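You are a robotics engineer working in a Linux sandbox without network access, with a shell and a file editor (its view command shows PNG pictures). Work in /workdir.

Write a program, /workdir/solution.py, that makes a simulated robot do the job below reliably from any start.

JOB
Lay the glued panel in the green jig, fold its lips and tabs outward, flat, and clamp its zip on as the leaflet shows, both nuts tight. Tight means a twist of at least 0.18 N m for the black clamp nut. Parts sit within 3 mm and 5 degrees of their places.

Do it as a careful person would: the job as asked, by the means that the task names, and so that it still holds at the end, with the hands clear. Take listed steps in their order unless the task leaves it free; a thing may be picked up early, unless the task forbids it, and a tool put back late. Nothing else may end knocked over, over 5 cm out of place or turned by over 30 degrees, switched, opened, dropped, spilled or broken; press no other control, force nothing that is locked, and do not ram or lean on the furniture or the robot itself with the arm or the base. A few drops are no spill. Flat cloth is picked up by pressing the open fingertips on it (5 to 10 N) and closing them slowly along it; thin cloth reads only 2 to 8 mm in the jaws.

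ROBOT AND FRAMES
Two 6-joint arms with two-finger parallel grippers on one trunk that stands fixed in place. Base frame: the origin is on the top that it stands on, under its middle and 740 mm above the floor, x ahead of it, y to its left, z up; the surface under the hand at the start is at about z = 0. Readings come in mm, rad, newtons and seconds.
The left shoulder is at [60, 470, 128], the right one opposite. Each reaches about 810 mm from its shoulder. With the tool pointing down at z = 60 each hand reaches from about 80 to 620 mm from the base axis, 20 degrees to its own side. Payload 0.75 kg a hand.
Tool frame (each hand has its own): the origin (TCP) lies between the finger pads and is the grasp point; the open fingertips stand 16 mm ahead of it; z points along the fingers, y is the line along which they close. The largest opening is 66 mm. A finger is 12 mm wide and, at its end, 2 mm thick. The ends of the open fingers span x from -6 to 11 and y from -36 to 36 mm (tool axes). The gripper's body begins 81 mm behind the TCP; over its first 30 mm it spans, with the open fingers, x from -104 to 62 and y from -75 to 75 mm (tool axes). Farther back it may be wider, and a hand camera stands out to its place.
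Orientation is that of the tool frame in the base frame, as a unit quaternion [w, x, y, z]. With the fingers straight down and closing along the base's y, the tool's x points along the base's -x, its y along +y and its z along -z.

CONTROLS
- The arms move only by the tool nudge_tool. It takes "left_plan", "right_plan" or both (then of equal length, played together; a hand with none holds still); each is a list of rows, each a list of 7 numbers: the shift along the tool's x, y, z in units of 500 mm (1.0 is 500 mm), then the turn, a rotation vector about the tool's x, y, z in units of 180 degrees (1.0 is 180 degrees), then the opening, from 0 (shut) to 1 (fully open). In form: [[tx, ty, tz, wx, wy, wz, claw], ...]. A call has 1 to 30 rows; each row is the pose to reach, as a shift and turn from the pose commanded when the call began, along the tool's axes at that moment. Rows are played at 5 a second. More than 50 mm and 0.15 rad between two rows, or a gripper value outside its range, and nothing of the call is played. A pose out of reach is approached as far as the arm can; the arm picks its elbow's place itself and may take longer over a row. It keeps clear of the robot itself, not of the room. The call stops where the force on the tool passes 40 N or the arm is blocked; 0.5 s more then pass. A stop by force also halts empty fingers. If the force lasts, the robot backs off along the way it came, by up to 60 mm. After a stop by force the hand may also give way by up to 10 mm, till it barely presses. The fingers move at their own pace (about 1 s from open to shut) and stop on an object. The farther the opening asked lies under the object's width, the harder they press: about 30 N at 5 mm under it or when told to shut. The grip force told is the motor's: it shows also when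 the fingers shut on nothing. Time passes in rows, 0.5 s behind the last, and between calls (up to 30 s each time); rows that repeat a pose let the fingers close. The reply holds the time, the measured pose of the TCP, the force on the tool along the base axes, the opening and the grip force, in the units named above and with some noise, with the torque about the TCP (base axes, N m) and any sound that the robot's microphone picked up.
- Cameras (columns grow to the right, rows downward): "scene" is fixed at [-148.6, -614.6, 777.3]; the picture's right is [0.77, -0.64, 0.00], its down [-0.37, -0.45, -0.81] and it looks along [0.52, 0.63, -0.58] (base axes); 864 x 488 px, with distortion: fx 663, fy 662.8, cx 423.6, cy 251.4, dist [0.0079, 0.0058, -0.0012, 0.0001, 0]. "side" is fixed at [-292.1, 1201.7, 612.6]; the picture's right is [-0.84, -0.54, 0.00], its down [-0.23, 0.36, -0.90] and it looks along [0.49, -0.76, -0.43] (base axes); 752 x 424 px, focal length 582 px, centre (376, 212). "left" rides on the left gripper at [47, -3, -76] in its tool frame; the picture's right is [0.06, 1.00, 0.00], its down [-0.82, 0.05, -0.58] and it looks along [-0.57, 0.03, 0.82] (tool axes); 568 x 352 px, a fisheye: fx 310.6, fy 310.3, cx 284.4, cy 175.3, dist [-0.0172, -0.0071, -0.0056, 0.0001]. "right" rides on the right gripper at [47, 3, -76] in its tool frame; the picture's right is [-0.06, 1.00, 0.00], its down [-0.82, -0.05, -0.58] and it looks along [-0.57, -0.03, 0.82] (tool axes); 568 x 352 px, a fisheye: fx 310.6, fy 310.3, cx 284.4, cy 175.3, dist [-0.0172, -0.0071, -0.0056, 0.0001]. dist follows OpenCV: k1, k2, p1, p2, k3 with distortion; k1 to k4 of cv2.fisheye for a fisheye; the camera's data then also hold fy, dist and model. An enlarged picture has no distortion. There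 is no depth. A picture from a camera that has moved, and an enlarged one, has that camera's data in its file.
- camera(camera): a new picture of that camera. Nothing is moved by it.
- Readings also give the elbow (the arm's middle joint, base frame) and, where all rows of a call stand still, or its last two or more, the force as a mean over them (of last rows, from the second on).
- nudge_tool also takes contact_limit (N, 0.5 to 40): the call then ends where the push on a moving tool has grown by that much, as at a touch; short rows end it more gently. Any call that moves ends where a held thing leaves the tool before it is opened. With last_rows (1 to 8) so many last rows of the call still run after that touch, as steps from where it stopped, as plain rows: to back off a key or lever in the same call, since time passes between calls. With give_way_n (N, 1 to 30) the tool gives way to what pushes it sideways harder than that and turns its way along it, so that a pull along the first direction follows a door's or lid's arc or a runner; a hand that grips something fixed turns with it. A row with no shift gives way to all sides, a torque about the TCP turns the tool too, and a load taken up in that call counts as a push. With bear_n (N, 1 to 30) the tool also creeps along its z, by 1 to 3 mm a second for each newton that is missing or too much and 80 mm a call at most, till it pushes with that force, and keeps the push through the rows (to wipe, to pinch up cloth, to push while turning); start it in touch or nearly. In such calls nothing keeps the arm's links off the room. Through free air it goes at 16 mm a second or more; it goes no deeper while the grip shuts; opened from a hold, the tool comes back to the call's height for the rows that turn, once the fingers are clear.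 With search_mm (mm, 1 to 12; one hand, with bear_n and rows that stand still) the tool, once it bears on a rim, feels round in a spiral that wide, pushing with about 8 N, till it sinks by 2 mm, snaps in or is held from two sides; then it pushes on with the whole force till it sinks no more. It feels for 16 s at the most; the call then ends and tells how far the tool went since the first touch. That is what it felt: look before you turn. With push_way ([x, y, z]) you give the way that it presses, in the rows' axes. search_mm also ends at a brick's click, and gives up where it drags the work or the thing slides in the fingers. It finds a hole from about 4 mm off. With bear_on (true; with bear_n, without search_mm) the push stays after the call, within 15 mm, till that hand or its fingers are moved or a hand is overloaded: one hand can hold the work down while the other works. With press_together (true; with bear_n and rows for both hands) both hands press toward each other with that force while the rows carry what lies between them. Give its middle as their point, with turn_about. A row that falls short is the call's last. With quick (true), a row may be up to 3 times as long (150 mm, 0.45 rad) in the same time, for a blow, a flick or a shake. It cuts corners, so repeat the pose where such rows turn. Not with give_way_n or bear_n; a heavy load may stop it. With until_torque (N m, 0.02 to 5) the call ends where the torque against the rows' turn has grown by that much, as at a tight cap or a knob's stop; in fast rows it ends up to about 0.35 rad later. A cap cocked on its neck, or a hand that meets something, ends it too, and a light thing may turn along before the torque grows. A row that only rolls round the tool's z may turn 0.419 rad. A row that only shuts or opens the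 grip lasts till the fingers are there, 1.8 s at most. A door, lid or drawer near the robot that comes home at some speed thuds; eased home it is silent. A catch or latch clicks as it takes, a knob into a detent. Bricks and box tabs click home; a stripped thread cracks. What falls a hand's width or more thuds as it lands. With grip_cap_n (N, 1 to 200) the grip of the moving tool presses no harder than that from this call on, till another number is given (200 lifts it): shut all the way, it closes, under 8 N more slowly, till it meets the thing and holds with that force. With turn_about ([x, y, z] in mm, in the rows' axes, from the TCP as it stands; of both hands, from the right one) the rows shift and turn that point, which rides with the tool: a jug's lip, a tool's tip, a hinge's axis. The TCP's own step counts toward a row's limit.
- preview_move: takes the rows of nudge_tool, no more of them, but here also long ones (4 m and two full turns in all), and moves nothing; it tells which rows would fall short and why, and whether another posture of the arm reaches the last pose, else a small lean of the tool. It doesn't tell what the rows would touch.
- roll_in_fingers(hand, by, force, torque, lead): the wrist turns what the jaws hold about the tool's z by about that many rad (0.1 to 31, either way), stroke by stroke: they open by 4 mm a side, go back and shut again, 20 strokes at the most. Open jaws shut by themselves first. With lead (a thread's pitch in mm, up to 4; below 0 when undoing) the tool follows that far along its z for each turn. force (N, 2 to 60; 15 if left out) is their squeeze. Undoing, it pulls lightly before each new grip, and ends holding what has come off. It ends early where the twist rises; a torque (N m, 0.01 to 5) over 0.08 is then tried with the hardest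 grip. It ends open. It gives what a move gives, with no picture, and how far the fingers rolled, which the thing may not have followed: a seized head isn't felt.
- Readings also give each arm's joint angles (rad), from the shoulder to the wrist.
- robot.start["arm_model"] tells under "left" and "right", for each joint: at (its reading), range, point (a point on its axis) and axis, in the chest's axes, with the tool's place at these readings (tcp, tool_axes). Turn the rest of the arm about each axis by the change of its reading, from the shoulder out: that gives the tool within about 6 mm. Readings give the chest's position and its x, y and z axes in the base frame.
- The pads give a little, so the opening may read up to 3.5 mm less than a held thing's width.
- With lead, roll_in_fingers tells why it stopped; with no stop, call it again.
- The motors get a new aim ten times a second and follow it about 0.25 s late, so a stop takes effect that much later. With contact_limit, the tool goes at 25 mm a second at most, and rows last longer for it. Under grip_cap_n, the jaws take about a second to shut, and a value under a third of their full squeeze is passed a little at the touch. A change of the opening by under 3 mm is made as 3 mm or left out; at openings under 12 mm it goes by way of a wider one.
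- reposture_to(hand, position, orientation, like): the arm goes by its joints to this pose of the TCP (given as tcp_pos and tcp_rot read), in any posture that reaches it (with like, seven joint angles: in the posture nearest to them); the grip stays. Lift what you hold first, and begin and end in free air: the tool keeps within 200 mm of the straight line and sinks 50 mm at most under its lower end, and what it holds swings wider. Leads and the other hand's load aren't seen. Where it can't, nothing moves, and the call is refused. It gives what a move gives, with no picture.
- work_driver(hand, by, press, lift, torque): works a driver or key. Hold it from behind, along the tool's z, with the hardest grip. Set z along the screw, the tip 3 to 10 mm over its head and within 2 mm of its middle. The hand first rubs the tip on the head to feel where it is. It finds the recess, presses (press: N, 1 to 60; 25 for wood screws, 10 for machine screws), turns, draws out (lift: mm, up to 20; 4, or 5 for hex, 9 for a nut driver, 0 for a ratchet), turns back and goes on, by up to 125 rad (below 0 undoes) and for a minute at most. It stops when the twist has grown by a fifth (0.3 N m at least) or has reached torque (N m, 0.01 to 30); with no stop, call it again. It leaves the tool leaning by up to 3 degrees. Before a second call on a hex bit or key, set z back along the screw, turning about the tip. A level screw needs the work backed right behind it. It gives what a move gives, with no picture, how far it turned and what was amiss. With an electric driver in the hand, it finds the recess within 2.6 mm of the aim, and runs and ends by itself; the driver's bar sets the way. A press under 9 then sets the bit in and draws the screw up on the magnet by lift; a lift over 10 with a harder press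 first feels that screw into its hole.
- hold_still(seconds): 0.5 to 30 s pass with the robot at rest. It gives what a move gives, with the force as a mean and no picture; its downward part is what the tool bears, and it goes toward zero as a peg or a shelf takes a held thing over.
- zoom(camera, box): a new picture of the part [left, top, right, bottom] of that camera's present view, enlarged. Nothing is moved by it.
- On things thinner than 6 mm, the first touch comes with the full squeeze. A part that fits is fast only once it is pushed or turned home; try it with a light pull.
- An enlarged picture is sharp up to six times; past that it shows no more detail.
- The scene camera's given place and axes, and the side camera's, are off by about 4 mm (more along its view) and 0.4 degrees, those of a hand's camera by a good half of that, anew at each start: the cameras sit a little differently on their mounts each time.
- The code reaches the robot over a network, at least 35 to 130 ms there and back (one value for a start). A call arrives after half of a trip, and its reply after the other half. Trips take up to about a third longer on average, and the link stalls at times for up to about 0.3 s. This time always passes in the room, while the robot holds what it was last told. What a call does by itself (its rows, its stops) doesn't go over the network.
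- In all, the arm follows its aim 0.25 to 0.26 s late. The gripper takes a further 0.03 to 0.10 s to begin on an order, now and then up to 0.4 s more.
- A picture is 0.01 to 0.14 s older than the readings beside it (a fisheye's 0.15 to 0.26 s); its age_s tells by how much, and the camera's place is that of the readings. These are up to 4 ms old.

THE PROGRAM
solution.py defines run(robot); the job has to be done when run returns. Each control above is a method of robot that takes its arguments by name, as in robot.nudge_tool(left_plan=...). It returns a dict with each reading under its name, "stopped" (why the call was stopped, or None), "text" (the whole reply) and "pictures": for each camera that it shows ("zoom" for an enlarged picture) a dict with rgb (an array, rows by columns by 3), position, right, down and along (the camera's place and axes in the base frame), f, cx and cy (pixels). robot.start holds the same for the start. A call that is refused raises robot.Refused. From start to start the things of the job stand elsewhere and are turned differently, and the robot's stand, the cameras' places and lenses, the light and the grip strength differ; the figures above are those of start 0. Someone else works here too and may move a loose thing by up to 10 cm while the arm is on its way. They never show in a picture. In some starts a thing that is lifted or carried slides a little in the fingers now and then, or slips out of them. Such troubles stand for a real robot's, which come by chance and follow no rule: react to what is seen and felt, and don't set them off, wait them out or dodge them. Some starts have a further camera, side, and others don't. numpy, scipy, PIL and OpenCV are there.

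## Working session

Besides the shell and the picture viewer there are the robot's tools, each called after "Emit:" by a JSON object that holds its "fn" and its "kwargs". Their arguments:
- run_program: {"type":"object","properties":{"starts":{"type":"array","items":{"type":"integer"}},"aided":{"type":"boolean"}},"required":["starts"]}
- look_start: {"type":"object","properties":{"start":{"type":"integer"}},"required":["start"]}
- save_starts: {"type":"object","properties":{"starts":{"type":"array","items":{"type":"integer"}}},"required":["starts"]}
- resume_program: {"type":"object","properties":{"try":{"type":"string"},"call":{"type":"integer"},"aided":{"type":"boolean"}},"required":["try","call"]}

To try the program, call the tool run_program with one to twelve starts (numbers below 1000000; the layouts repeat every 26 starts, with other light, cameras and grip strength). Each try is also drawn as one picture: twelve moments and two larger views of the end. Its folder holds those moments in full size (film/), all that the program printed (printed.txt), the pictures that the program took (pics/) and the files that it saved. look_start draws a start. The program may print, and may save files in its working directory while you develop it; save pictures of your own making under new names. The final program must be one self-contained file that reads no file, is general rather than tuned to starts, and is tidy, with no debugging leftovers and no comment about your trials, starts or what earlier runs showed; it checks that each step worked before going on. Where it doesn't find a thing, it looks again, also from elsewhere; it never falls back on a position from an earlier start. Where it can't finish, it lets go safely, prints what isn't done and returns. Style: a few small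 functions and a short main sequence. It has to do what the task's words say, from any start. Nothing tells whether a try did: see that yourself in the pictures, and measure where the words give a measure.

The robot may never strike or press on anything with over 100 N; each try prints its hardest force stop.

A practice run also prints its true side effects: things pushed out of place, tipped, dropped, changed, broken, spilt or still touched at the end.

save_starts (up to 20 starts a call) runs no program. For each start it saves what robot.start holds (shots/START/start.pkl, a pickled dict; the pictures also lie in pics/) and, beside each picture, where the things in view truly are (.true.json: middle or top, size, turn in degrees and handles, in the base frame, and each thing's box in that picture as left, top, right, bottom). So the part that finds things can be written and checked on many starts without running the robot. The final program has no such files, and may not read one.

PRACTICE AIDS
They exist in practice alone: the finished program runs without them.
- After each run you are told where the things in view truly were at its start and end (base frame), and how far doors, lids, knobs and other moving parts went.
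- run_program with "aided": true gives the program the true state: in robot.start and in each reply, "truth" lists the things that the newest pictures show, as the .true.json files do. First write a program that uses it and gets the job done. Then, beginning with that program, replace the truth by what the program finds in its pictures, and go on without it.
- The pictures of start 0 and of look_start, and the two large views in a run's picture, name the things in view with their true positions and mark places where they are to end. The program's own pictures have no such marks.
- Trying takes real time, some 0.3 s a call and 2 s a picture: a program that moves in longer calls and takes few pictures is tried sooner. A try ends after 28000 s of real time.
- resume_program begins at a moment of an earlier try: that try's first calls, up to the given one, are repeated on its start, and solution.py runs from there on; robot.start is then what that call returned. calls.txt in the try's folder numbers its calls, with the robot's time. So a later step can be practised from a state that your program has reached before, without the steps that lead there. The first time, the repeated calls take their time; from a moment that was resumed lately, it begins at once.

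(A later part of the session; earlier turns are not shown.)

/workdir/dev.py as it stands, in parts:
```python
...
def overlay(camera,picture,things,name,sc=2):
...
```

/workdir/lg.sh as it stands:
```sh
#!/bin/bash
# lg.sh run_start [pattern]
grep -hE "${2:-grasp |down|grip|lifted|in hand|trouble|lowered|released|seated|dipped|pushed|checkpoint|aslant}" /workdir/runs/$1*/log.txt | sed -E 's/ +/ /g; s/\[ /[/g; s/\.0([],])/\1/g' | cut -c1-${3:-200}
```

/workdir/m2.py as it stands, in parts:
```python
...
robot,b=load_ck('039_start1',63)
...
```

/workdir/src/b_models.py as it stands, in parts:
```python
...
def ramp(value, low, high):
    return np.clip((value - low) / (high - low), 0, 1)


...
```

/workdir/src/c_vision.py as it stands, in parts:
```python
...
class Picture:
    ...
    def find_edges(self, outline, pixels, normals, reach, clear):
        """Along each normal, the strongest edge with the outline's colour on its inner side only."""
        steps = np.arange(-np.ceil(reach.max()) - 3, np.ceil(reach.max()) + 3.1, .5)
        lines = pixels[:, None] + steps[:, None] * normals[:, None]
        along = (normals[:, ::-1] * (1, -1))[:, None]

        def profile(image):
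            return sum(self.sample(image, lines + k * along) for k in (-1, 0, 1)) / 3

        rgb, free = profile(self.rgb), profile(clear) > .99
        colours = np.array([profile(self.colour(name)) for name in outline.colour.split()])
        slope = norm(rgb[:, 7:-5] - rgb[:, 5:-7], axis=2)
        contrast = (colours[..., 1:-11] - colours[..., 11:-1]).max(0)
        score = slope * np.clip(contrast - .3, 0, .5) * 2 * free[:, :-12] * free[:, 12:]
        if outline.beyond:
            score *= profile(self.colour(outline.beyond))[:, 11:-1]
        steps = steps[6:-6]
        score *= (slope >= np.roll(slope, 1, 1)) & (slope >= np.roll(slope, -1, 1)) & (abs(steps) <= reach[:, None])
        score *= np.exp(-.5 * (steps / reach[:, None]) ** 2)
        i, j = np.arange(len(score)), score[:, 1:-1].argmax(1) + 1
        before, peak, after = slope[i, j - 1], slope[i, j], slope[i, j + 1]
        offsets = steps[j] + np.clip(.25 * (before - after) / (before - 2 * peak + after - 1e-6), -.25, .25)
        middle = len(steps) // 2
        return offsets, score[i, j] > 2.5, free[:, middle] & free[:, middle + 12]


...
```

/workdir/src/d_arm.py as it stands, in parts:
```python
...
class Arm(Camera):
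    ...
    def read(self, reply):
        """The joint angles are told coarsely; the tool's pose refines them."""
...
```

```bash
cd /workdir; cat src/d_arm.py
```

```text
# ---------------------------------------------------------------- arms

DOWN = turn('y', 180)
JOINTS = [0, 1, 3, 4, 5, 6]                           # the readings' third joint doesn't exist on these arms
LOOSE = rad([.05, .08, .1, .1, .15, .1])              # part of the joints' error that changes with the posture
MAX_OPENING = 66.0
WRIST, ARM_LENGTH = 200.0, 606.0                      # from the wrist to the TCP, and from the shoulder to the wrist
SAFE_HEIGHT = 85.0                                    # fingertips at this height pass over everything on the table


class Arm(Camera):
    """An arm with its hand camera.  Poses are those of the true tool, with the joints' offsets taken into account."""

    def __init__(self, robot, belief, name):
        super().__init__(robot, belief, name)
        model = robot.start['arm_model'][name]
        self.axes = np.array(model['axis'])[JOINTS]
        self.axes /= norm(self.axes, axis=1, keepdims=True)
        self.pivots = np.array(model['point'])[JOINTS] + robot.start['chest position']
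        self.home = np.array(model['at'])[JOINTS]
        self.home_tool = pose(np.array(model['tool_axes']).T, np.add(model['tcp'], robot.start['chest position']))
        self.limits = np.array(model['range'])[JOINTS]
        self.offsets, self.loose = np.zeros(6), np.zeros(6)
        self.bias = np.zeros(6)
        self.opening = MAX_OPENING
        self.read(robot.start)
        self.command, self.pictured = self.joints, self.joints
        self.on_tool = inv(self.forward(self.joints)[0]) @ Picture(robot.start['pictures'][name]).told
        self.tips = Thing(belief, FINGERTIPS)

    def first_spread(self):
        return np.r_[2, 2, 3, rad([.25] * 3), rad([1.5, 1.2, 1.2, 2.5, 2, 2.5]), LOOSE]

    def correct(self, step):
        super().correct(step[:6])
        self.offsets, self.loose = self.offsets + step[6:12], self.loose + step[12:]

    def forward(self, joints):
        """The tool's pose and each joint's twist in the base frame."""
        T, twists = np.eye(4), []
        for axis, pivot, angle in zip(self.axes, self.pivots, joints - self.home):
            way = T[:3, :3] @ axis
            twists.append(np.r_[np.cross(apply(T, pivot), way), way])
            T = T @ shift(*pivot) @ from_step(np.r_[0, 0, 0, axis * angle]) @ shift(*-pivot)
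        return T @ self.home_tool, np.array(twists).T

    def inverse(self, target, joints):
        for _ in range(40):
            T, twists = self.forward(joints)
            step = np.linalg.solve(adjoint(inv(T)) @ twists, to_step(inv(T) @ target))
            joints = joints + step * min(1, .3 / (abs(step).max() + 1e-12))
            if abs(step).max() < 1e-4:
                return joints
        return None

    def read(self, reply):
        """The joint angles are told coarsely; the tool's pose refines them."""
        w, x, y, z = reply[self.name + '_tcp_rot']
        told = pose(Rotation.from_quat([x, y, z, w]).as_matrix(), reply[self.name + '_tcp_pos'])
        joints = np.array(reply[self.name + '_joint angles'])[JOINTS]
        T, twists = self.forward(joints)
        weights = np.r_[[rad(.5)] * 3, [1] * 3]
        rows = weights[:, None] * (adjoint(inv(T)) @ twists)
        self.joints = joints + np.linalg.solve(rows.T @ rows + np.eye(6), rows.T @ (weights * to_step(inv(T) @ told)))
        self.width = reply[self.name + '_gripper_width']
        self.force = np.array(reply[self.name + '_contact_force'])
        self.reply = reply

    def error(self):
        return self.offsets + self.loose

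    def tool(self):
        return self.forward(self.joints + self.error())[0]

    def take(self):
        keep = np.exp(-norm(self.joints - self.pictured) / .3 - .05)
        self.belief.loosen(self.block[12:], LOOSE, keep)
        self.loose, self.pictured = self.loose * keep, self.joints
        picture = super().take()
        if not self.tips.known and self.width > MAX_OPENING - .3:
            self.tips.put(np.eye(4), [.4, .15, .2, .2, .4, .2], self)
            self.tips.known = fit(self, picture, self.tips, least=.7)
            note('tips', self.name, self.report, self.tips.known, st(self.mount), st(self.tips.local))  #DEV
        return picture

    def eye(self, picture):
        return self.tool() @ self.on_tool @ self.mount

    def blockers(self):
        return [(self.tool() @ np.diag([1, s, 1, 1]) @ shift(y=self.width / 2), FINGER) for s in (1, -1)]

    def sensitivity(self, picture, thing):
        rates = super().sensitivity(picture, thing)
        if thing.holder is not self:
            twists = adjoint(inv(self.eye(picture))) @ self.forward(self.joints + self.error())[1]
            rates[:, self.block[6:]] = -np.c_[twists, twists]
        return rates

    def route(self, targets, pace):
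        """Joint readings along straight lines through the targets, one for each row."""
        joints = self.joints + self.error()
        T, path = self.forward(joints)[0], []
        for target in targets:
            step = to_step(inv(T) @ target)
            count = int(np.ceil(max(norm(step[:3]) / pace, norm(step[3:]) / min(.11, pace / 100), 1e-6)))
            for k in range(1, count + 1):
                joints = self.inverse(between(T, target, k / count), joints)
                if joints is None or not self.allows(joints - self.error()):
                    raise Failed(f"the {self.name} hand can't reach its place")
                path.append(joints - self.error())
            T = target
        return path

    def allows(self, joints, margin=.03):
        return (joints > self.limits[:, 0] + margin).all() and (joints < self.limits[:, 1] - margin).all()

    def azimuth(self, T):
        x, y, _ = apply(T, (0, 0, -WRIST)) - self.pivots[1]
        return np.degrees(np.arctan2(y, x))

    def reaches(self, T, bend=16.0):
        """Whether the tool gets to this pose in the usual posture, with the elbow bent by at least so many degrees."""
        if norm(apply(T, (0, 0, -WRIST)) - self.pivots[1]) > ARM_LENGTH * np.cos(rad(bend) / 2):
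            return False
        joints = self.inverse(T, np.array([rad(self.azimuth(T)) * self.axes[0, 2], .2, 1.7, 0, 1.25, 0]))
        return joints is not None and joints[4] > .3 and self.allows(joints - self.error(), .12)

    def raised(self, T):
        """The pose lifted to the safe height, and drawn toward the shoulder as far as the arm needs it."""
        T = shift(z=max(0, SAFE_HEIGHT - apply(T, (0, 0, TIP_Z))[2])) @ T
        out = apply(T, (0, 0, -WRIST)) - self.pivots[1]
        spare = np.sqrt(max((ARM_LENGTH - 6) ** 2 - out[2] ** 2, 1)) - norm(out[:2])
        return shift(*out[:2] / norm(out[:2]) * min(spare, 0)) @ T

    def travel(self, target, opening=None, pace=40.0):
        """Go up, across and down, turning the way round that the wrist allows."""
        ends = [self.raised(self.tool()), self.raised(target)]
        first, last = [self.azimuth(T) + wrap(yaw_of(T @ DOWN) - self.azimuth(T)) for T in ends]
        unturned = turn('z', first - last) @ ends[1]
        count, way = int(abs(last - first) / 18) + 1, []
        for part in np.linspace(0, 1, count + 1):
            T = turn('z', part * (last - first)) @ between(ends[0], unturned, part)
            T[:3, 3] = ends[0][:3, 3] + part * (ends[1][:3, 3] - ends[0][:3, 3])
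            way.append(self.raised(T))
        self.move(*way, target, pace=pace, opening=opening)

    def friction(self, joints):
        """The command that holds these angles without strain, and how far each joint trails it either way."""
        reach = norm((self.forward(joints)[0][:3, 3] - self.pivots[0])[:2])
        return joints + self.bias - rad([0, .003 * reach - .6, 0, 0, 0, 0]), rad([.13, .5 + .0012 * reach, .42, .17, .22, .2])

    def send(self, commands, opening=None, **options):
        """Play rows of joint commands.  False if the call was stopped."""
        self.opening = self.opening if opening is None else opening
        claw = float(np.clip(self.opening / MAX_OPENING, 0, 1))
        aims = [self.forward(self.command)[0]]
        for command in commands:
            last, T = aims[-1], self.forward(command)[0]
            step = to_step(inv(last) @ T)
            count = int(max(norm(step[:3]) / 48, norm(step[3:]) / .145)) + 1
            aims += [between(last, T, k / count) for k in range(1, count + 1)]
        for k in range(0, len(aims) - 1, 30):
            rows = [to_step(inv(aims[k]) @ T) / (500, 500, 500, np.pi, np.pi, np.pi) for T in aims[k + 1:k + 31]]
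            self.read(self.robot.nudge_tool(**{self.name + '_plan': [[*row.tolist(), claw] for row in rows]}, **options))
            if self.reply['stopped']:
                here = self.forward(self.joints)[0]
                options = [self.joints] if 'measured' in self.reply['stopped'] else [self.command, *commands]
                self.command = min(options, key=lambda command: norm((self.forward(command)[0] - here)[:3, 3]))
                return False
        self.command = commands[-1]
        return True

    def follow(self, path, opening=None, free=True, **options):
        """Go through joint readings, leading each joint by its friction.  In free air, learn from where it ends."""
        start, commands = self.joints, []
        lead = self.command - self.friction(start)[0]
        for last, joints in zip([start] + path, path):
            middle, play = self.friction(joints)
            lead = np.clip(lead + (joints - last) * play / rad(.04), -play, play)
            commands.append(middle + lead)
        done = self.send(commands + [commands[-1], commands[-1], middle] * free, opening, **options)
        if done and free:
            self.bias += (joints - self.joints) * (abs(lead) >= play) * (.8 if norm(joints - start) > .1 else .4)
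        return done

    def move(self, *targets, pace=40.0, opening=None, free=True):
        if not self.follow(self.route(targets, pace), opening, free):
            raise Failed(f'the {self.name} hand was stopped: {self.reply["stopped"]}')

    def touch(self, target, pace=1.5):
        """Go slowly to the target, or till the hand meets something.  The joints' friction can feel like a touch."""
        for _ in range(3):
            before = self.tool()
            path = self.route([target], pace)
            self.follow(path + path[-1:], free=False, contact_limit=7)
            if not self.reply['stopped'] or min(norm((self.tool() - T)[:3, 3]) for T in (before, target)) < 2:
                break

    def settle(self, target, within=.5, levers=(40, 40, 120), tries=6):
        """Bring the fingertips to the target.  Joints stick and jump, so small errors are left to the wrist."""
        weights = np.r_[1, 1, .4, levers]
        for _ in range(tries):
            T, twists = self.forward(self.joints + self.error())
            tip = inv(T @ shift(z=TIP_Z))
            miss, rates = to_step(tip @ target @ shift(z=TIP_Z)), adjoint(tip) @ twists
            if norm(weights * miss) < within:
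                break
            used = (abs(np.linalg.solve(rates, miss)) > rad(.2)) | (np.arange(6) > 2)
            step = np.zeros(6)
            step[used] = np.linalg.lstsq(weights[:, None] * rates[:, used], weights * miss, rcond=None)[0]
            step[abs(step) < rad(.05)] = 0
            if not step.any() or not self.follow([self.joints + step]):
                break

    def grip(self, opening, rows=4, **options):
        self.send([self.command] * rows, opening, **options)

    def holds(self, width):
        return self.opening == 0 and abs(self.width - width + 1) < 3.5
```

```bash
cd /workdir; cat src/e_find.py
```

```text
# ---------------------------------------------------------------- finding things

TABLE_MIDDLE, TABLE_RADIUS = (330, 150), 480
SEEN_SPREAD = [15, 15, 6, 3, 2, 5]


class Bench:
    """The cameras, the arms and the things, with all that is believed about them."""

    def __init__(self, robot):
        self.robot, self.belief = robot, Belief()
        self.scene = Camera(robot, self.belief, 'scene')
        self.left, self.right = Arm(robot, self.belief, 'left'), Arm(robot, self.belief, 'right')
        self.jig, self.panel, self.zip, self.frame, self.pad, self.bar, *self.nuts = [
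            Thing(self.belief, model) for model in (JIG, PANEL, ZIP, FRAME, PAD, BAR, NUT, NUT)]
        self.stack = []

    def park(self, arm):
        place = fingertips(shift(*arm.pivots[0][:2]), x=230, z=190)
        if norm(arm.tool()[:3, 3] - place[:3, 3]) > 40:
            arm.travel(place, MAX_OPENING)

    def use(self, arm):
        """The other arm gets out of the way."""
        self.park(self.left if arm is self.right else self.right)
        return arm

    def over_jig(self, point):
        x, y, _ = apply(inv(self.jig.pose), point)
        return cv2.pointPolygonTest(JIG.corners.astype(np.float32), (x, y), False) > 0

    def fit_jig(self, arm, picture, thing=None, **options):
        covers = [part.solid for part in self.stack + [thing] if part]
        seen = fit(arm, picture, self.jig, covers, **options)
        note('jig', arm.report)  #DEV
        return seen

    def fit_thing(self, camera, picture, thing, **options):
        """The black zip's ends can't be told from the shadows in the pockets."""
        shadows = [(self.jig.pose @ turn('z', yaw), POCKET.hull) for yaw in (0, 180) if thing.model is ZIP]
        return fit(camera, picture, thing, [] if thing.holder else shadows, **options)

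    def arm_for(self, point):
        return self.use(self.left if point[1] > -25 or norm((point - self.left.pivots[0])[:2]) < 560 else self.right)


def fingertips(T, x=0.0, y=0.0, z=0.0, yaw=0.0, lean=0.0):
    """The tool's pose with its fingertips at a point of T.  At yaw 0 the camera looks toward x, and the wrist leans so."""
    return T @ shift(x, y, z) @ turn('z', yaw) @ turn('y', lean) @ DOWN @ shift(-TIP_X, 0, -TIP_Z)


def go_to_view(arm, T, height, yaws):
    """Look at the origin of T from above, leaning toward the shoulder where it is far."""
    way = np.degrees(np.arctan2(*(T[:3, 3] - arm.pivots[0])[1::-1]))
    for lean in range(0, 61, 10):
        for yaw in sorted(yaws, key=lambda yaw: abs(wrap(yaw_of(T) + yaw - way))):
            leaning = shift(*T[:3, 3]) @ turn('z', way) @ turn('y', -lean)
            view = fingertips(leaning, z=height, yaw=yaw_of(T) + yaw - way)
            if arm.reaches(view, 25):
                return arm.travel(view, MAX_OPENING)
    raise Failed('a thing lies too far away')


def lookouts(bench):
    """Cameras that show the table from one place after another."""
    for arm in (bench.right, bench.left):
        bench.park(arm)
    yield bench.scene
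    for x, y in [(330, 130), (470, 360), (300, 470), (150, 290), (480, 540), (300, -130), (170, -90), (450, -170)]:
        arm = bench.arm_for(np.array([x, y, 0]))
        go_to_view(arm, shift(x, y), 210, [0])
        yield arm


def sightings(camera, picture, thing, z, centre, radius):
    """Poses at which the thing's outline may be in the picture, the best first."""
    model = thing.model
    yaws = {JIG: range(-45, 46, 5), PANEL: range(-180, 180, 6), NUT: [0]}.get(model, range(-90, 90, 5))
    return candidates(camera, picture, model, z, centre, radius, yaws, 6 if model is NUT else 3)


def recognise(bench, camera, picture, thing, T):
    """Fit the thing to the picture, beginning at the pose T."""
    if thing.model is NUT and any(n.known and n is not thing and norm((n.pose - T)[:2, 3]) < 24 for n in bench.nuts):
        return False
    spread = {JIG: [15, 15, .1, .02, .02, 4], NUT: [15, 15, 5, .1, .1, .1]}.get(thing.model, SEEN_SPREAD)
    thing.put(T, spread)
    thing.known = bench.fit_thing(camera, picture, thing, least=.7 if thing.model is NUT else .5,
                                  widest=8 if camera is bench.scene else 22)
    note('recognise', thing.name, camera.name, camera.report, thing.known, st(thing.local))  #DEV
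    return thing.known


def slider_end(arm, picture, zip_):
    """1 or -1 for the end of the zip that has the slider, which is wider than the teeth; 0 if it can't be told."""
    widths = []
    for side in (1, -1):
        points = [[(x, side * y, 3) for x in np.arange(-11, 11.1, .5)] for y in range(73, 81)]
        across = look_up(arm, picture, picture.rgb, apply(zip_.pose, points)).mean(0)
        contrast = np.maximum(norm(across - np.median(across[np.r_[:6, -6:0]], 0), axis=1) - 2, 0)
        widths.append(.5 * contrast.sum() / max(contrast.max(), 6))
    note('slider', widths)  #DEV
    return int(np.sign(widths[0] - widths[1])) if abs(widths[0] - widths[1]) > 1.8 else 0


def examine(bench, thing):
    """Measure the pose of a thing from close above the place where it is thought to be."""
    for _ in range(3):
        expected = level(thing.pose, thing.pose[2, 3])
        arm = bench.arm_for(expected[:3, 3])
        if thing.model is NUT:
            go_to_view(arm, expected, 110, range(0, 360, 30))
        else:
            go_to_view(arm, expected, 140, [0, 180])
        picture = arm.take()
        bench.fit_jig(arm, picture, thing, widest=11)
        found = any(recognise(bench, arm, picture, thing, T)
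                    for T in sightings(arm, picture, thing, expected[2, 3], expected[:2, 3], 120))
        show(arm, picture, [bench.jig, thing], 'examine_' + thing.name)  #DEV
        if not found:
            break
        moved = to_step(inv(expected) @ thing.pose)
        if norm(moved[:2]) < 25 and abs(wrap(np.degrees(moved[5]), 180)) < 25:
            if not bench.over_jig(thing.pose[:3, 3]) and not thing.rests_at(REST_TOP):
                thing.rests_at(0)
            if thing.model is not ZIP:
                return True
            end = slider_end(arm, picture, thing)
            if end < 0:
                thing.reverse()
            if end:
                return True
    thing.known = False
    return False


def look_aslant(bench, thing):
    """A second view of a thing in the jig, which tells how high its ends lie."""
    arm = bench.use(bench.left)
    arm.travel(fingertips(bench.jig.pose @ shift(0, 0, JIG_TOP) @ turn('y', -25), x=15, z=125), MAX_OPENING)
    picture = arm.take()
    bench.fit_jig(arm, picture, thing, widest=11)
    seen = bench.fit_thing(arm, picture, thing, widest=16)
    note('aslant', thing.name, arm.report, seen)  #DEV
    show(arm, picture, [bench.jig, thing], 'aslant_' + thing.name)  #DEV
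    return seen


def locate(bench, thing):
    """Find a thing: where it was, else wherever a camera shows its like."""
    if thing.known and examine(bench, thing):
        return
    tried = []
    for camera in lookouts(bench):
        picture = camera.take()
        seen = sightings(camera, picture, thing, 0 if thing.model is NUT else REST_TOP, TABLE_MIDDLE, TABLE_RADIUS)
        for T in [thing.pose for T in seen if recognise(bench, camera, picture, thing, T)]:
            if all(norm((T - other)[:2, 3]) > 60 for other in tried):
                tried.append(T)
                thing.put(T, SEEN_SPREAD)
                if examine(bench, thing):
                    return
    raise Failed(f'the {thing.name} was not found')


def calibrate(bench, arm, views):
    """Learn the arm's offsets from pictures of the jig."""
    jig, good = bench.jig, 0
    bench.use(arm)
    for x, y, height, yaw in views:
        go_to_view(arm, jig.pose @ shift(x, y), height, [yaw, yaw + 180])
        picture = arm.take()
        seen = candidates(arm, picture, JIG, 0, jig.pose[:2, 3], 40, yaw_of(jig.pose) + np.arange(-8, 9, 1.5), 1)
        steps = [step_to_see(arm, picture, jig, T) for T in seen if not good] + [None]
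        good += any(bench.fit_jig(arm, picture, first_step=step) for step in steps)
        note('calibrate', arm.name, arm.report, good, st(jig.local), np.degrees(arm.offsets), st(arm.mount))  #DEV
        show(arm, picture, [jig], 'calibrate')  #DEV
    if good < 2:
        raise Failed(f"the {arm.name} hand's camera doesn't make out the jig")


def survey(bench):
    """Find the jig and calibrate both arms on it."""
    for camera in lookouts(bench):
        picture = camera.take()
        if any(recognise(bench, camera, picture, bench.jig, T)
               for T in sightings(camera, picture, bench.jig, 0, TABLE_MIDDLE, TABLE_RADIUS)):
            break
    else:
        raise Failed('the jig was not found')
    calibrate(bench, bench.left, [(-110, 0, 210, 0), (-70, -10, 130, 45), (-80, 0, 110, -30), (-60, 70, 150, -90),
                                  (-20, -90, 90, -90)])
    calibrate(bench, bench.right, [(-60, -100, 200, 90), (-40, -120, 120, 45), (-20, -110, 100, 135), (0, -90, 90, -70)])
```

```bash
cd /workdir; cat src/f_job.py; cat dev.py; cat e3.py
```

```text
# ---------------------------------------------------------------- laying the parts in the jig

PANEL_TOP = JIG_TOP + 1.2
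SLIDE = [.3, 2, 2.5, 2.5, .7, .5]                     # how far a thing may slide in the fingers


class Handling:
    """How a part is taken and where it goes.  Heights are those of its underside, in the jig's frame."""

    def __init__(self, width, force, depth, seat, hover, floor, x=0.0, seat_x=0.0, spare=14.0):
        self.width, self.force, self.spare = width, force, spare       # between the fingers; room when they are open
        self.x, self.depth = x, depth                                  # where the fingertips go, in the part's frame
        self.seat, self.hover = shift(seat_x, 0, seat), hover          # its place; the height that clears the guides
        self.floor = floor                                             # what the fingertips meet at its place


HANDLING = {
    PANEL: Handling(33.4, 6, 6, JIG_TOP, 35, JIG_TOP, x=52.5, seat_x=-WINDOW_X, spare=7.6),
    ZIP: Handling(30, 8, 6.5, 22.9, 36, PANEL_TOP),
    FRAME: Handling(34, 8, 5, 24, 32, PANEL_TOP),
    PAD: Handling(30, 12, 2, 26, 36, 26),
    BAR: Handling(32, 30, 5, 32, STUD_TOP + 4, 26),
}


def seats(bench, thing):
    """The part's place in the jig's frame, either way round if it may be.  Frame and pad have to clear the slider."""
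    seat = HANDLING[thing.model].seat
    if thing.model in (FRAME, PAD):
        zip_ = inv(bench.jig.pose) @ bench.zip.pose
        seat = level(shift(y=-zip_[1, 3]) @ zip_, seat[2, 3])
    return [seat] if thing.model in (PANEL, ZIP) else [seat, seat @ turn('z', 180)]


def seated(bench, thing):
    """Whether the part lies flat in its place."""
    def miss():
        return min((to_step(inv(bench.jig.pose @ seat) @ thing.pose) for seat in seats(bench, thing)),
                   key=lambda step: abs(step[5]))

    if norm(miss()[:2]) > 15 or not look_aslant(bench, thing):
        return False
    x, y, z, pitch, roll, yaw = miss()
    note('seated?', thing.name, st(from_step(miss())), truth(bench.left, thing))  #DEV
    return abs(x) < 2.5 and abs(y) < (6 if thing.model is ZIP else 2.8) and z < 2.5 and abs(pitch) < rad(.55) and abs(yaw) < rad(2)


def tips_of(tool):
    """The height of the lowest corner of the fingertips."""
    return apply(tool, [(TIP_X + x, 0, TIP_Z) for x in (-4, 4)])[:, 2].min()


def choose_grasp(bench, thing):
    """An arm and a grasp (the tool's pose in the thing's frame) that reach both the thing and its seat."""
    how = HANDLING[thing.model]
    offsets = [0] if thing.model is BAR else [0, 15, -15, 30, -30, 45, -45]
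    options = [(abs(y) / 30 + (abs(lean) / 10) ** 1.3 + .3 * (yaw * y < 0) + .1 * (yaw > 0), y, yaw, lean)
               for y in offsets for yaw in (-90, 90) for lean in range(-40, 36, 5)]
    for bend in (30, 16):
        for _, y, yaw, lean in sorted(options):
            grasp = fingertips(np.eye(4), how.x, y, 0, yaw, lean)
            grasp = shift(z=-how.depth - tips_of(grasp)) @ grasp
            for arm in (bench.left, bench.right):
                for seat in seats(bench, thing):
                    poses = [shift(z=25) @ thing.pose, shift(z=how.hover + 10 - seat[2, 3]) @ bench.jig.pose @ seat]
                    if all(arm.reaches(T @ grasp, bend) for T in poses):
                        note('grasp', thing.name, arm.name, y, yaw, lean, bend)  #DEV
                        return bench.use(arm), grasp, seat
    raise Failed(f'no arm reaches both the {thing.name} and the jig')


def pick(bench, arm, thing, grasp, how):
    def above(height):
        return shift(z=height) @ thing.pose @ grasp

    arm.travel(above(34), how.width + how.spare)
    thing.doubt([1, 1, .1, .05, .05, .3])
    picture = arm.take()
    seen = bench.fit_thing(arm, picture, thing, widest=22)
    note('pregrasp', arm.report, st(thing.local))  #DEV
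    show(arm, picture, [thing], 'pregrasp_' + thing.name)  #DEV
    if not seen:
        raise Failed(f'the {thing.name} is no longer where it was')
    ready = how.depth + thing.model.height + 7
    arm.move(above(ready), pace=10)
    arm.settle(above(ready), within=.8)
    arm.touch(above(0), pace=2)
    note('down', st(inv(above(0)) @ arm.tool()), arm.force, 'tips', tips_of(inv(thing.pose) @ arm.tool()))  #DEV
    if tips_of(inv(thing.pose) @ arm.tool()) > thing.model.height + 1:
        raise Failed(f"the fingers don't get down to the {thing.name}")
    arm.grip(0, 8, grip_cap_n=how.force)
    note('grip', arm.width, arm.reply[arm.name + '_grip_force'], truth(arm, thing))  #DEV
    if not arm.holds(how.width):
        raise Failed(f'the fingers missed the {thing.name}')
    miss = to_step(inv(thing.pose @ grasp) @ arm.tool())
    thing.put(inv(grasp @ from_step(miss * (1, 0, 1, 0, 1, 0))), [.8, 1, 1, .5, .7, .5], arm)
    arm.move(shift(z=20) @ arm.tool(), pace=5)
    note('lifted', arm.width, truth(arm, thing))  #DEV


def look_in_hand(bench, arm, thing, how):
    """Measure the held thing and the jig under it."""
    if not arm.holds(how.width):
        raise Failed(f'the {thing.name} has slipped out')
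    thing.doubt(SLIDE)
    picture = arm.take()
    bench.fit_jig(arm, picture, thing, widest=8)
    seen = bench.fit_thing(arm, picture, thing, widest=22)
    note('in hand', seen, arm.report, st(thing.local), 'in jig', st(inv(bench.jig.pose) @ thing.pose), truth(arm, thing))  #DEV
    show(arm, picture, [bench.jig, thing], 'inhand_' + thing.name)  #DEV


def place(bench, arm, thing, seat, how):
    def at(z, y=0.0, tilt=0.0):
        return bench.jig.pose @ shift(0, y, z) @ turn('x', tilt) @ shift(z=-seat[2, 3]) @ seat @ inv(thing.local)

    arm.travel(at(how.hover + 10), pace=30)
    look_in_hand(bench, arm, thing, how)
    arm.move(at(how.hover), pace=5)
    for _ in range(3):
        arm.settle(at(how.hover))
        aim = at(how.hover)
        look_in_hand(bench, arm, thing, how)
        if norm((aim - at(how.hover))[:2, 3]) < .7:
            break
    low = max(seat[2, 3], how.floor - tips_of(inv(thing.local)))
    if thing.model in (ZIP, PAD):
        # One end dips into its pocket and is pushed up to the wall; then the other end has room.
        side = -np.sign((inv(bench.jig.pose) @ arm.tool())[1, 0])
        dipped = 27 + 116 * np.sin(rad(3))
        arm.move(at(how.hover, -4 * side), at(dipped, -4 * side, -3 * side), pace=3)
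        note('dipped', st(inv(bench.jig.pose) @ thing.pose), arm.force, truth(arm, thing))  #DEV
        arm.move(at(dipped, 2.5 * side, -3 * side), at(low + 2, 2 * side), pace=2, free=False)
        note('pushed', st(inv(bench.jig.pose) @ thing.pose), arm.force, truth(arm, thing))  #DEV
        arm.touch(at(low - 2, .5 * side))
    else:
        arm.touch(at(low - 2))
    note('lowered', st(inv(bench.jig.pose) @ thing.pose), arm.force, truth(arm, thing))  #DEV
    arm.grip(how.width + 6, 5)
    note('released', truth(arm, thing))  #DEV
    thing.put(bench.jig.pose @ seat, SEEN_SPREAD)
    arm.move(shift(z=25) @ arm.tool(), pace=8)


def lay(bench, thing):
    """Bring a part to its seat in the jig, and see that it lies there."""
    how = HANDLING[thing.model]
    for _ in range(6):
        locate(bench, thing)
        if seated(bench, thing):
            bench.stack.append(thing)
            return
        arm, grasp, seat = choose_grasp(bench, thing)
        try:
            pick(bench, arm, thing, grasp, how)
            place(bench, arm, thing, seat, how)
        except Failed as trouble:
            print('Trying again:', trouble)
            note('trouble', trouble, arm.width, truth(arm, thing))  #DEV
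            let_go(arm, thing, how)
    raise Failed(f"the {thing.name} can't be brought to its place")


def let_go(arm, thing, how):
    """Put down what is still in the hand, and go up."""
    if thing.holder and arm.holds(how.width):
        arm.touch(shift(z=-tips_of(arm.tool())) @ arm.tool(), pace=3)
    if thing.holder:
        thing.put(level(thing.pose, REST_TOP), SEEN_SPREAD)
    arm.grip(max(arm.width + 6, arm.opening), 5)
    arm.move(arm.raised(arm.tool()), pace=10)


# ---------------------------------------------------------------- folding

def fold_lips(arm, window):
    """Shut fingers go into the window and open, sweeping both lips outward; then they press them down."""
    arm.travel(fingertips(window, z=14, yaw=-90), 0)
    arm.settle(fingertips(window, z=14, yaw=-90), within=.8)
    arm.move(fingertips(window, z=3.5, yaw=-90), pace=3)
    arm.grip(18)
    arm.move(fingertips(window, z=-1, yaw=-90), pace=2)
    note('lips', arm.force, lips(arm.robot))  #DEV
    arm.move(fingertips(window, z=14, yaw=-90), pace=5)


def fold_tab(arm, window, side):
    """Shut fingers sweep the tab outward from within the window, and press it down."""
    def at(y, z):
        return fingertips(window, 0, side * y, z, -90)

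    arm.move(at(72, 14), pace=25, opening=0)
    arm.move(at(72, 3.5), pace=3)
    arm.move(at(88, 3.5), pace=3)
    arm.move(at(88, -1), pace=2)
    note('tab', arm.force, lips(arm.robot))  #DEV
    arm.move(at(88, 14), pace=5)


def fold(bench):
    arm = bench.use(bench.left)
    window = level(bench.panel.pose @ shift(WINDOW_X), JIG_TOP)
    fold_lips(arm, window)
    for side in (1, -1):
        fold_tab(arm, window, side)


# ---- dev helpers (not in final)
import pickle, json, time, glob
np.set_printoptions(precision=2, suppress=True, linewidth=200)
LOG=open('log.txt','a'); ROBOT=None
def note(*a):
    print(f'[{ROBOT.n}]',*a,file=LOG); LOG.flush()
log=note
def overlay(camera,picture,things,name,sc=2):
    im=cv2.resize(np.clip(picture.rgb[:,:,::-1],0,255).astype(np.uint8),None,fx=sc,fy=sc,interpolation=cv2.INTER_CUBIC)
    for t in things:
        T=inv(camera.eye(picture))@t.pose
        for o in t.model.outlines:
            P=apply(T,o.seen_from(inv(T)[:3,3]))
            for u,v in (picture.project(P[P[:,2]>5])+.5)*sc-.5:
                if abs(u)<5000 and abs(v)<5000: cv2.circle(im,(int(u*16),int(v*16)),16,(255,0,255),-1,cv2.LINE_AA,4)
    if name: cv2.imwrite(name,im)
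    return im
def show(camera,picture,things,name): overlay(camera,picture,things,f'{ROBOT.n:03d}_{name}.jpg')
def tpose(t): return shift(t['centre'][0],t['centre'][1],t['foot_top_z'][0])@turn('z',t['yaw']+90)
def st(T):
    s=to_step(T); return np.r_[s[:3],np.degrees(s[3:])]
TN=dict(panel='glued purse panel',zip='black zip',frame='white stiffener frame',pad='red press pad',bar='press bar',nut='black clamp nut')
def truth(arm,thing):
    ts=[t for t in ROBOT.last.get('truth',[]) if t['name']==TN[thing.name]]
    if not ts: return ''
    t=min(ts,key=lambda t:norm(np.array(t['centre'])-thing.pose[:3,3])); return f"TRUE {t['centre']} y{t['yaw']} t{t.get('tilt')} {t.get('foot_top_z')}"
class Rec:
    """robot proxy: counts calls, keeps the replies"""
    def __init__(s,robot): s.r=robot; s.last=s.first=s.start=robot.start; s.Refused=robot.Refused; s.n=0; s.calls=[]; s.truth={t["name"]:t for t in robot.start.get("truth",[])}
    def __getattr__(s,k):
        f=getattr(s.r,k)
        def g(**kw):
            r=f(**kw); s.n+=1; s.calls.append((k,kw,r)); s.last=r
            for t in r.get('truth',[]): s.truth[t['name']]=t
            return r
        return g
    def dump(s): pickle.dump(dict(start=s.start,calls=s.calls),open('rec.pkl','wb'))
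def run(robot):
    global ROBOT
    ROBOT=robot=Rec(robot)
    try: main(robot)
    finally: robot.dump()
def parts(b): return [b.belief]+b.belief.parts
def save(b,tag=''):
    S=[]
    for o in parts(b):
        S.append({k:v for k,v in o.__dict__.items() if isinstance(v,(np.ndarray,float,int,bool,np.floating,np.bool_))})
        S[-1]['_holder']=getattr(getattr(o,'holder',None),'name',None)
    pickle.dump(dict(S=S,start=ROBOT.first,n=ROBOT.n,truth=ROBOT.truth,stack=[parts(b).index(t) for t in b.stack],extra={k:v for k,v in b.__dict__.items() if k=='rests'}),open(f'ck_{ROBOT.n}.pkl','wb')); note('checkpoint',tag)
def resume(robot,run,call):
    D=pickle.load(open(f'/workdir/runs/{run}/ck_{call}.pkl','rb')); now=robot.start; robot.start=robot.first=D['start']; robot.n=D['n']; robot.truth=D['truth']
    b=Bench(robot)
    for o,S in zip(parts(b),D['S']):
        h=S.pop('_holder'); o.__dict__.update(S)
        if isinstance(o,Thing): o.holder=getattr(b,h) if h else None
    b.stack=[parts(b)[k] for k in D['stack']]; b.__dict__.update(D['extra'])
    if 'left_tcp_rot' in now: b.left.read(now); b.right.read(now)
    return b
def snap(robot,cam,name,box=None):
    r=robot.zoom(camera=cam,box=box)['pictures']['zoom'] if box else robot.camera(camera=cam)['pictures'][cam]
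    cv2.imwrite(f'{robot.n:03d}_{name}.jpg',np.asarray(r['rgb'])[:,:,::-1])
def zoom_on(robot,cam,P,half,name):
    pic=Picture(robot.start['pictures'][cam]); T=inv(pic.told); u,v=pic.project(apply(T,np.array(P,float))); r=half*pic.lens['f']/apply(T,np.array(P,float))[2]
    W,H=pic.size; snap(robot,cam,name,[int(max(u-r,0)),int(max(v-r*.6,0)),int(min(u+r,W)),int(min(v+r*.6,H))])
def lips(robot): return [t['now'] for k,t in sorted(robot.truth.items()) if 'now' in t]
def main(robot):
    b=Bench(robot); survey(b); save(b,'survey')
    lay(b,b.panel); save(b,'panel')
    fold(b); save(b,'fold')
    for t in (b.zip,b.frame,b.pad,b.bar):
        lay(b,t); save(b,t.name)
```

```bash
cd /workdir; cat m2.py off2.py; ./lg.sh 039_start1 '.' 170 | sed -n 1,400p | grep -vE 'jig |recognise|calibrate' | sed -n 1,75p
```

```text
from off2 import *
import sys
R=rec(39) if False else pickle.load(open('runs/039_start1/rec.pkl','rb'))
robot,b=load_ck('039_start1',63)
t=b.zip
cam,pic=goto(robot,b,R,69); t.put(shift(316.86,-151.02,13.93)@turn('z',123.7),[1,1,.1,.05,.05,.3]); print(b.fit_thing(cam,pic,t,widest=22),cam.report,st(t.local))
cam.read(R['calls'][72][2]); grasp=fingertips(np.eye(4),0,-45,0,-90,10); grasp=shift(z=-6.5-tips_of(grasp))@grasp
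miss=to_step(inv(t.pose@grasp)@cam.tool()); G=inv(grasp@from_step(miss*(1,0,1,0,1,0))); t.put(G,[.8,1,1,.5,.7,.5],cam); print(st(G))
for n in (76,84,91):
    cam,pic=goto(robot,b,R,n)
    if n==76:
        for v in (20,60,100,200,260): print(v,pic.rgb[v,205:232].mean(1).round().astype(int),pic.rgb[v,318:345].mean(1).round().astype(int))
    t.doubt(eval(sys.argv[1])); b.fit_jig(cam,pic,t,widest=8); ok=b.fit_thing(cam,pic,t,widest=22); print(n,ok,cam.report,st(inv(G)@t.local))
# offline helper with dev functions + checkpoint loader
from off import *
import off
class R0:
    n=0; last={}
def note(*a): print(*a)
off.note=note; off.show=lambda *a: None; off.truth=lambda *a:''
def load_ck(run,call):
    D=pickle.load(open(glob.glob(f'/workdir/runs/{run if isinstance(run,str) else str(run).zfill(3)}*/ck_{call}.pkl')[0],'rb'))
    robot=Fake(D['start']); b=Bench(robot); P=[b.belief]+b.belief.parts
    for o,S in zip(P,D['S']):
        h=S.pop('_holder'); o.__dict__.update(S)
        if isinstance(o,Thing): o.holder=getattr(b,h) if h else None
    b.stack=[P[k] for k in D['stack']]
    return robot,b
def goto(robot,b,R,n,first=0):
    """read the last readings before call n (1-based) and return that call's picture"""
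    calls=R['calls']
    for k,kw,r in calls[:n-first-1][::-1]:
        if 'left_tcp_rot' in r:
            b.left.read(r); b.right.read(r); break
    k,kw,r=calls[n-first-1]; cam=getattr(b,kw['camera'])
    return cam,replay(robot,cam,r)
[5] tips left 0.3 17/22 e5/6 s-0.01 True [0.85 0.39 0.68 -0.02 0.03 0. ] [0.02 -0. -0. 0. 0.02 0. ]
[16] tips right 0.6 19/22 e6/6 s-0.01 True [1.46 -0.42 0.36 0. 0.04 -0.02] [-0.01 -0.01 -0. -0.01 0.01 0.02]
[23] checkpoint survey
[27] grasp panel left 0 -90 0 30
[29] pregrasp 2.6 62/64 e14/14 s0.04 [334.53 411.83 14.06 0.03 0.03 1.95]
[32] down [0.46 0.18 0.11 -0.18 -0.01 0.07] [2.1 -0.7 4.3] tips -6.1124304811391905
[33] grip 33.7 4.3 TRUE [334, 416, 15] y-88.0 t0 [14, 16]
[34] lifted 33.7 TRUE [335, 415, 36] y-88.0 t0 [34, 37]
[41] lowered [-30.35 0.78 27.79 0.18 0.08 -0.41] [-2.5 2.3 -1.9] TRUE [305, 116, 28] y-90.0 t1 [26, 30]
[42] released TRUE [305, 115, 21] y-90.0 t0 [20, 21]
[47] aslant panel 0.3 89/89 e36/36 s-0.04 True
[47] seated? panel [-0.2 0.17 0.33 -0.02 -0.22 -0.17] TRUE [305, 115, 21] y-90.0 t0 [20, 21]
[47] checkpoint panel
[52] lips [-1.1 0.8 3. ] [68, -0, 68, -0]
[57] tab [-4.3 3.3 1.6] [-0, -0, 68, -0]
[62] tab [5.2 -8.9 7.3] [-0, -0, -0, -0]
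[63] checkpoint fold
[67] slider [np.float32(5.1968145), np.float32(8.671033)]
[67] grasp zip right -45 -90 10 30
[69] pregrasp 0.4 58/69 e12/12 s-0.07 [316.86 -151.02 13.93 0. 0.01 123.7 ]
[72] down [0.34 -1.82 0.59 0.13 0.2 0.2 ] [0.8 0.2 4.3] tips -7.015845057682672
[73] grip 29.6 7.5 TRUE [316, -147, 17] y35.0 t0 [14, 19]
[74] lifted 29.6 TRUE [318, -149, 35] y34.0 t0 [32, 38]
[92] dipped [0.32 4.13 39.05 3.31 -0.21 0.07] [-8.6 -17. -2.9] TRUE [334, 117, 36] y-90.0 t3 [30, 42]
[93] pushed [-2.6 1.25 35.08 0.62 -0.03 0.51] [-9.9 -16.5 -1.7] TRUE [330, 114, 34] y-88.0 t3 [29, 40]
[94] lowered [-1.91 1.43 34.76 0.36 -0.11 0.17] [-6.2 -8.6 -0.6] TRUE [331, 114, 34] y-89.0 t3 [29, 39]
[95] released TRUE [331, 115, 30] y-89.0 t15 [22, 37]
[99] slider [np.float32(8.168997), np.float32(4.8127446)]
[101] aslant zip 18.0 52/57 e0/0 s0.08 True
[101] seated? zip [-3.3 -2.69 -1.6 1.96 -0.38 1.34] TRUE [331, 115, 30] y-89.0 t15 [22, 37]
[101] grasp zip left 0 -90 0 30
[103] pregrasp 7.3 37/59 e0/0 s0.48 [331.36 108.38 22.04 1.73 0.26 1.21]
[109] down [0.12 -0.53 -4.77 0.12 0.27 0.25] [-2.4 1.2 0.8] tips -1.7315728627447768
[110] grip 29.6 6.7 TRUE [331, 115, 29] y-88.0 t3 [21, 37]
[111] lifted 29.6 TRUE [331, 113, 49] y-88.0 t4 [39, 58]
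[118] dipped [0.64 2.42 34.31 2.71 -0.11 -0. ] [3.5 -3.4 -0.4] TRUE [337, 118, 37] y-90.0 t2 [30, 45]
[119] pushed [-0.38 -2.28 27.58 0.14 -0.1 -0.25] [8. -11.2 -3.3] TRUE [336, 114, 31] y-90.0 t1 [26, 36]
[120] lowered [-0.73 -2.12 25.99 -0.24 0.02 -0.32] [-1.2 1. 1.3] TRUE [336, 114, 29] y-90.0 t2 [22, 36]
[121] released TRUE [336, 115, 25] y-90.0 t0 [23, 28]
[124] slider [np.float32(9.067567), np.float32(4.672331)]
[126] aslant zip 0.5 94/94 e0/0 s-0.08 True
[126] seated? zip [0.2 -2.51 -0.41 0. 1.09 -0.19] TRUE [336, 115, 25] y-90.0 t0 [23, 28]
[126] checkpoint zip
[130] grasp frame right 45 90 10 30
[132] pregrasp 1.1 107/107 e16/16 s0.02 [352.69 -207.55 13.99 0.01 0.01 -57.02]
[137] down [-0.61 0.45 0.63 0.01 0.1 0.03] [2.7 2.1 4.5] tips -5.723713748617305
[138] grip 33.7 7.1 TRUE [353, -203, 15] y34.0 t0 [14, 16]
[139] lifted 33.7 TRUE [353, -203, 33] y33.0 t0 [32, 34]
[150] lowered [-0.65 -0.93 30.95 0.13 0.26 179.9 ] [-6.3 -11.7 -1.7] TRUE [334, 114, 31] y-90.0 t0 [30, 33]
[151] released TRUE [334, 114, 27] y-90.0 t1 [24, 30]
[157] aslant frame 4.9 165/214 e32/32 s-0.11 True
[157] seated? frame [-1.58 -1.16 1.62 1.35 3.07 0.16] TRUE [334, 114, 27] y-90.0 t1 [24, 30]
[157] grasp frame left 0 -90 0 30
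[159] pregrasp 0.5 143/143 e16/16 s0.01 [334.63 110.47 25.66 1.34 2.7 -0.21]
[163] down [-0.41 0.49 -1.5 -0.19 0.07 -0.1 ] [-2.5 4.3 -1.2] tips -3.4997405676967723
[164] grip 33.7 6.9 TRUE [336, 114, 24] y-90.0 t0 [24, 25]
[165] lifted 33.7 TRUE [338, 111, 41] y-90.0 t1 [39, 43]
[176] lowered [0.27 -0.19 23.14 -0.18 -0.05 -0.28] [-3.1 4.6 -1. ] TRUE [336, 114, 24] y-90.0 t0 [23, 25]
[177] released TRUE [336, 114, 24] y-90.0 t0 [24, 25]
[182] aslant frame 8.4 164/214 e32/32 s-0.26 True
[182] seated? frame [-0.15 -1.13 -0.75 -0.06 3.67 0.01] TRUE [336, 114, 24] y-90.0 t0 [24, 25]
[182] checkpoint frame
[186] grasp pad left 0 -90 0 30
[188] pregrasp 0.6 80/80 e12/12 s-0.04 [439.56 145.03 14.02 -0.01 0.02 -1.03]
[196] down [-0.92 0.09 1.34 0.22 0.12 0.14] [-1.4 0.7 3.2] tips -3.342798484005609
[197] grip 28.9 10.0 TRUE [439, 149, 17] y-91.0 t0 [14, 20]
[198] lifted 28.9 TRUE [439, 149, 35] y-91.0 t0 [32, 38]
[209] dipped [0.41 3.92 33.19 3. -0.07 -0.09] [1.2 -2.1 -1.2] TRUE [335, 121, 38] y-90.0 t3 [29, 48]
[210] pushed [-0.57 -2.94 28.74 0.1 -0.06 -0.4 ] [7.9 -10.6 -2. ] TRUE [334, 114, 34] y-90.0 t0 [31, 37]
[211] lowered [-0.37 -1.77 27.19 -0.12 -0.17 -0.27] [7.6 -10. -1.3] TRUE [335, 115, 32] y-90.0 t0 [29, 36]
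[212] released TRUE [335, 115, 28] y-90.0 t0 [25, 31]
[217] aslant pad 3.2 133/140 e23/24 s-0.17 True
[217] seated? pad [-0.72 0.44 -1.31 0.02 0.25 0.31] TRUE [335, 115, 28] y-90.0 t0 [25, 31]
[217] checkpoint pad
[221] grasp bar left 0 -90 0 30
```

```bash
cd /workdir; cat off.py | head -30; python3 - <<'E'
import re
p='src/c_vision.py'; s=open(p).read()
s=s.replace("""        contrast = (colours[..., 1:-11] - colours[..., 11:-1]).max(0)
""","""        contrast = (colours[..., 1:-11] - colours[..., 11:-1]).max(0)
        if outline.colour == 'black':                 # its own shadow looks black too, but less so
            light = profile(self.tones[0])
            contrast = np.maximum(contrast, colours[0, :, 1:-11] * ramp(light[:, 9:-3] - light[:, 3:-9], .08, .22))
""")
open(p,'w').write(s)
E
python3 m2.py "[.3,2,2.5,2.5,.7,.5]" | cut -c1-220; python3 m2.py "[.1,.3,.3,.4,.2,.1]" | tail -6| cut -c1-220
```

```text
# offline helper: load src
import glob,pickle,os
for f in sorted(glob.glob('/workdir/src/*.py')): exec(compile(open(f).read(),f,'exec'))
np.set_printoptions(precision=2, suppress=True, linewidth=190)
def st(T):
    s=to_step(T); return np.r_[s[:3],np.degrees(s[3:])]
def rec(n): return pickle.load(open(glob.glob(f'/workdir/runs/{n:03d}_*/rec.pkl')[0],'rb'))
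class Fake:
    def __init__(s,start): s.start=start
from dev_util import montage
def overlay(camera,picture,things,sc=2):
    im=cv2.resize(np.clip(picture.rgb[:,:,::-1],0,255).astype(np.uint8),None,fx=sc,fy=sc,interpolation=cv2.INTER_CUBIC)
    for t in things:
        T=inv(camera.eye(picture))@t.pose
        for o in t.model.outlines:
            P=apply(T,o.seen_from(inv(T)[:3,3]))
            for u,v in (picture.project(P[P[:,2]>5])+.5)*sc-.5:
                if abs(u)<5000 and abs(v)<5000: cv2.circle(im,(int(u*16),int(v*16)),16,(255,0,255),-1,cv2.LINE_AA,4)
    return im
def tpose(t): return shift(t['centre'][0],t['centre'][1],t['foot_top_z'][0])@turn('z',t['yaw']+90)
def replay(robot,cam,reply):
    robot.camera=lambda camera: reply

    return cam.take()
def rectify(cam,pic,T,hx,hy,sc=4,z=0):
    xs,ys=np.meshgrid(np.arange(-hx,hx,1/sc),np.arange(-hy,hy,1/sc),indexing='ij')
    px=pic.project(apply(inv(cam.eye(pic))@T,np.stack([xs,ys,np.full_like(xs,z)],-1)))
    return np.clip(pic.sample(pic.rgb,px),0,255).astype(np.uint8)[:,:,::-1].copy()
True 0.4 65/69 e12/12 s-0.07 [ 316.77 -151.24   13.93    0.      0.    123.69]
[ 47.64   0.    16.92 122.06 122.06  10.67]
20 [ 89  93  98 102 107 109 111 114 113  97  67  45  41  43  42  42  43  44  46  45  43  42  43  45  45  45  44] [ 37  37  38  43  52  57  58  57  59  62  66  70  72  76  78  81  84  88  91  89  89  92  92  92  94  98 10
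60 [131 130 130 127 124 124 121 119 120 122 120 116 111  94  70  49  42  41  40  40  41  41  41  42  44  42  41] [39 39 37 37 39 41 46 50 53 54 56 57 62 64 65 67 73 78 82 87 91 92 93 94 95 99 98]
100 [112 110 107 105 105 103 101  99  97  96  96  96  96  94  91  94  92  84  67  45  34  34  36  37  40  39  37] [33 36 34 32 31 30 29 32 37 41 43 47 50 53 55 59 61 64 67 70 72 74 78 80 82 84 86]
200 [16 18 18 18 20 21 22 21 21 19 19 22 22 22 22 26 38 57 77 87 89 87 83 85 86 86 86] [21 20 22 24 22 20 21 22 25 31 40 47 51 51 48 47 47 48 51 50 48 42 35 32 32 31 31]
260 [25 26 27 25 30 41 53 60 67 70 70 68 66 66 65 65 66 65 63 63 63 61 60 62 63 61 59] [22 24 24 23 22 24 26 27 33 45 57 63 64 68 75 80 84 86 85 84 86 88 82 62 37 25 23]
jig 0.6 14/29 e3/16 s-0.01
76 True 0.8 47/47 e12/12 s0.01 [-0.39  0.2   0.2   0.12 -0.12  0.49]
jig 0.8 16/46 e4/28 s0.01
84 True 2.4 40/46 e12/12 s0.12 [-0.22  2.21  1.96  1.88 -0.42  0.37]
jig 0.7 18/49 e3/27 s-0.01
91 True 2.1 39/45 e12/12 s0.08 [-0.24  3.04  4.6   4.08 -0.67  0.49]
jig 0.6 14/29 e3/16 s-0.01
76 True 1.3 47/47 e12/12 s0.03 [-0.36  0.15  0.1   0.1  -0.07  0.45]
jig 0.8 16/46 e4/28 s0.01
84 True 16.2 33/46 e10/12 s0.19 [-0.38  0.98  0.25  1.52 -0.03  0.39]
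jig 0.6 16/48 e3/27 s0.02
91 True 9.0 25/47 e12/12 s0.01 [-0.39  1.35  0.2   2.7  -0.12  0.36]
```

```bash
cd /workdir; ./lg.sh 039_start1 'in hand' 230 | sed -n 4,9p; cat >> m2.py <<'E'
    cv2.imwrite(f'v/z{n}.png',overlay(cam,pic,[t,b.jig]))
ims=[cv2.imread(f'v/z{n}.png') for n in (76,91)]
cv2.imwrite('v/m.png',np.vstack(ims))
E
python3 m2.py "[.3,2,2.5,2.5,.7,.5]" >/dev/null
```

```text
[84] in hand True 3.4 27/42 e12/12 s0.13 [51.2 1. 9.52 124.44 124.75 5.49] in jig [0.48 1.85 39.48 2. -0.05 -0.22] TRUE [334, 115, 36] y-90.0 t1 [33, 39]
[91] in hand True 1.7 27/43 e12/12 s0.05 [52.2 0.93 7.34 125.58 125.53 3.06] in jig [0.33 0.68 37.26 2.03 -0.28 0.17] TRUE [334, 113, 34] y-89.0 t0 [31, 37]
[113] in hand True 3.5 69/69 e12/12 s0.14 [3.45 0.12 11.85 -127.06 -125.46 1.2 ] in jig [0.83 0.37 49.35 1.68 0.28 0.54] TRUE [336, 116, 53] y-89.0 t2 [47, 59]
[117] in hand True 0.2 57/70 e12/12 s0.04 [3.85 0.11 11.41 -126.8 -125.23 0.75] in jig [-0.89 0.44 36.64 0.2 0.24 -0.01] TRUE [335, 116, 40] y-90.0 t1 [37, 43]
[141] in hand True 0.6 76/81 e16/16 s-0.00 [48.72 -0.38 18.88 -121.52 122.37 -10.86] in jig [-2.23 1.07 44.24 0.98 0.05 -179.52] TRUE [332, 116, 45] y-89.0 t1 [44, 46]
[149] in hand True 0.0 77/80 e16/16 s0.02 [48.65 -0.38 18.88 -121.57 122.43 -10.92] in jig [0.39 -1.08 30.17 -0.32 0.29 179.86] TRUE [335, 114, 31] y-90.0 t0 [29, 32]
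```

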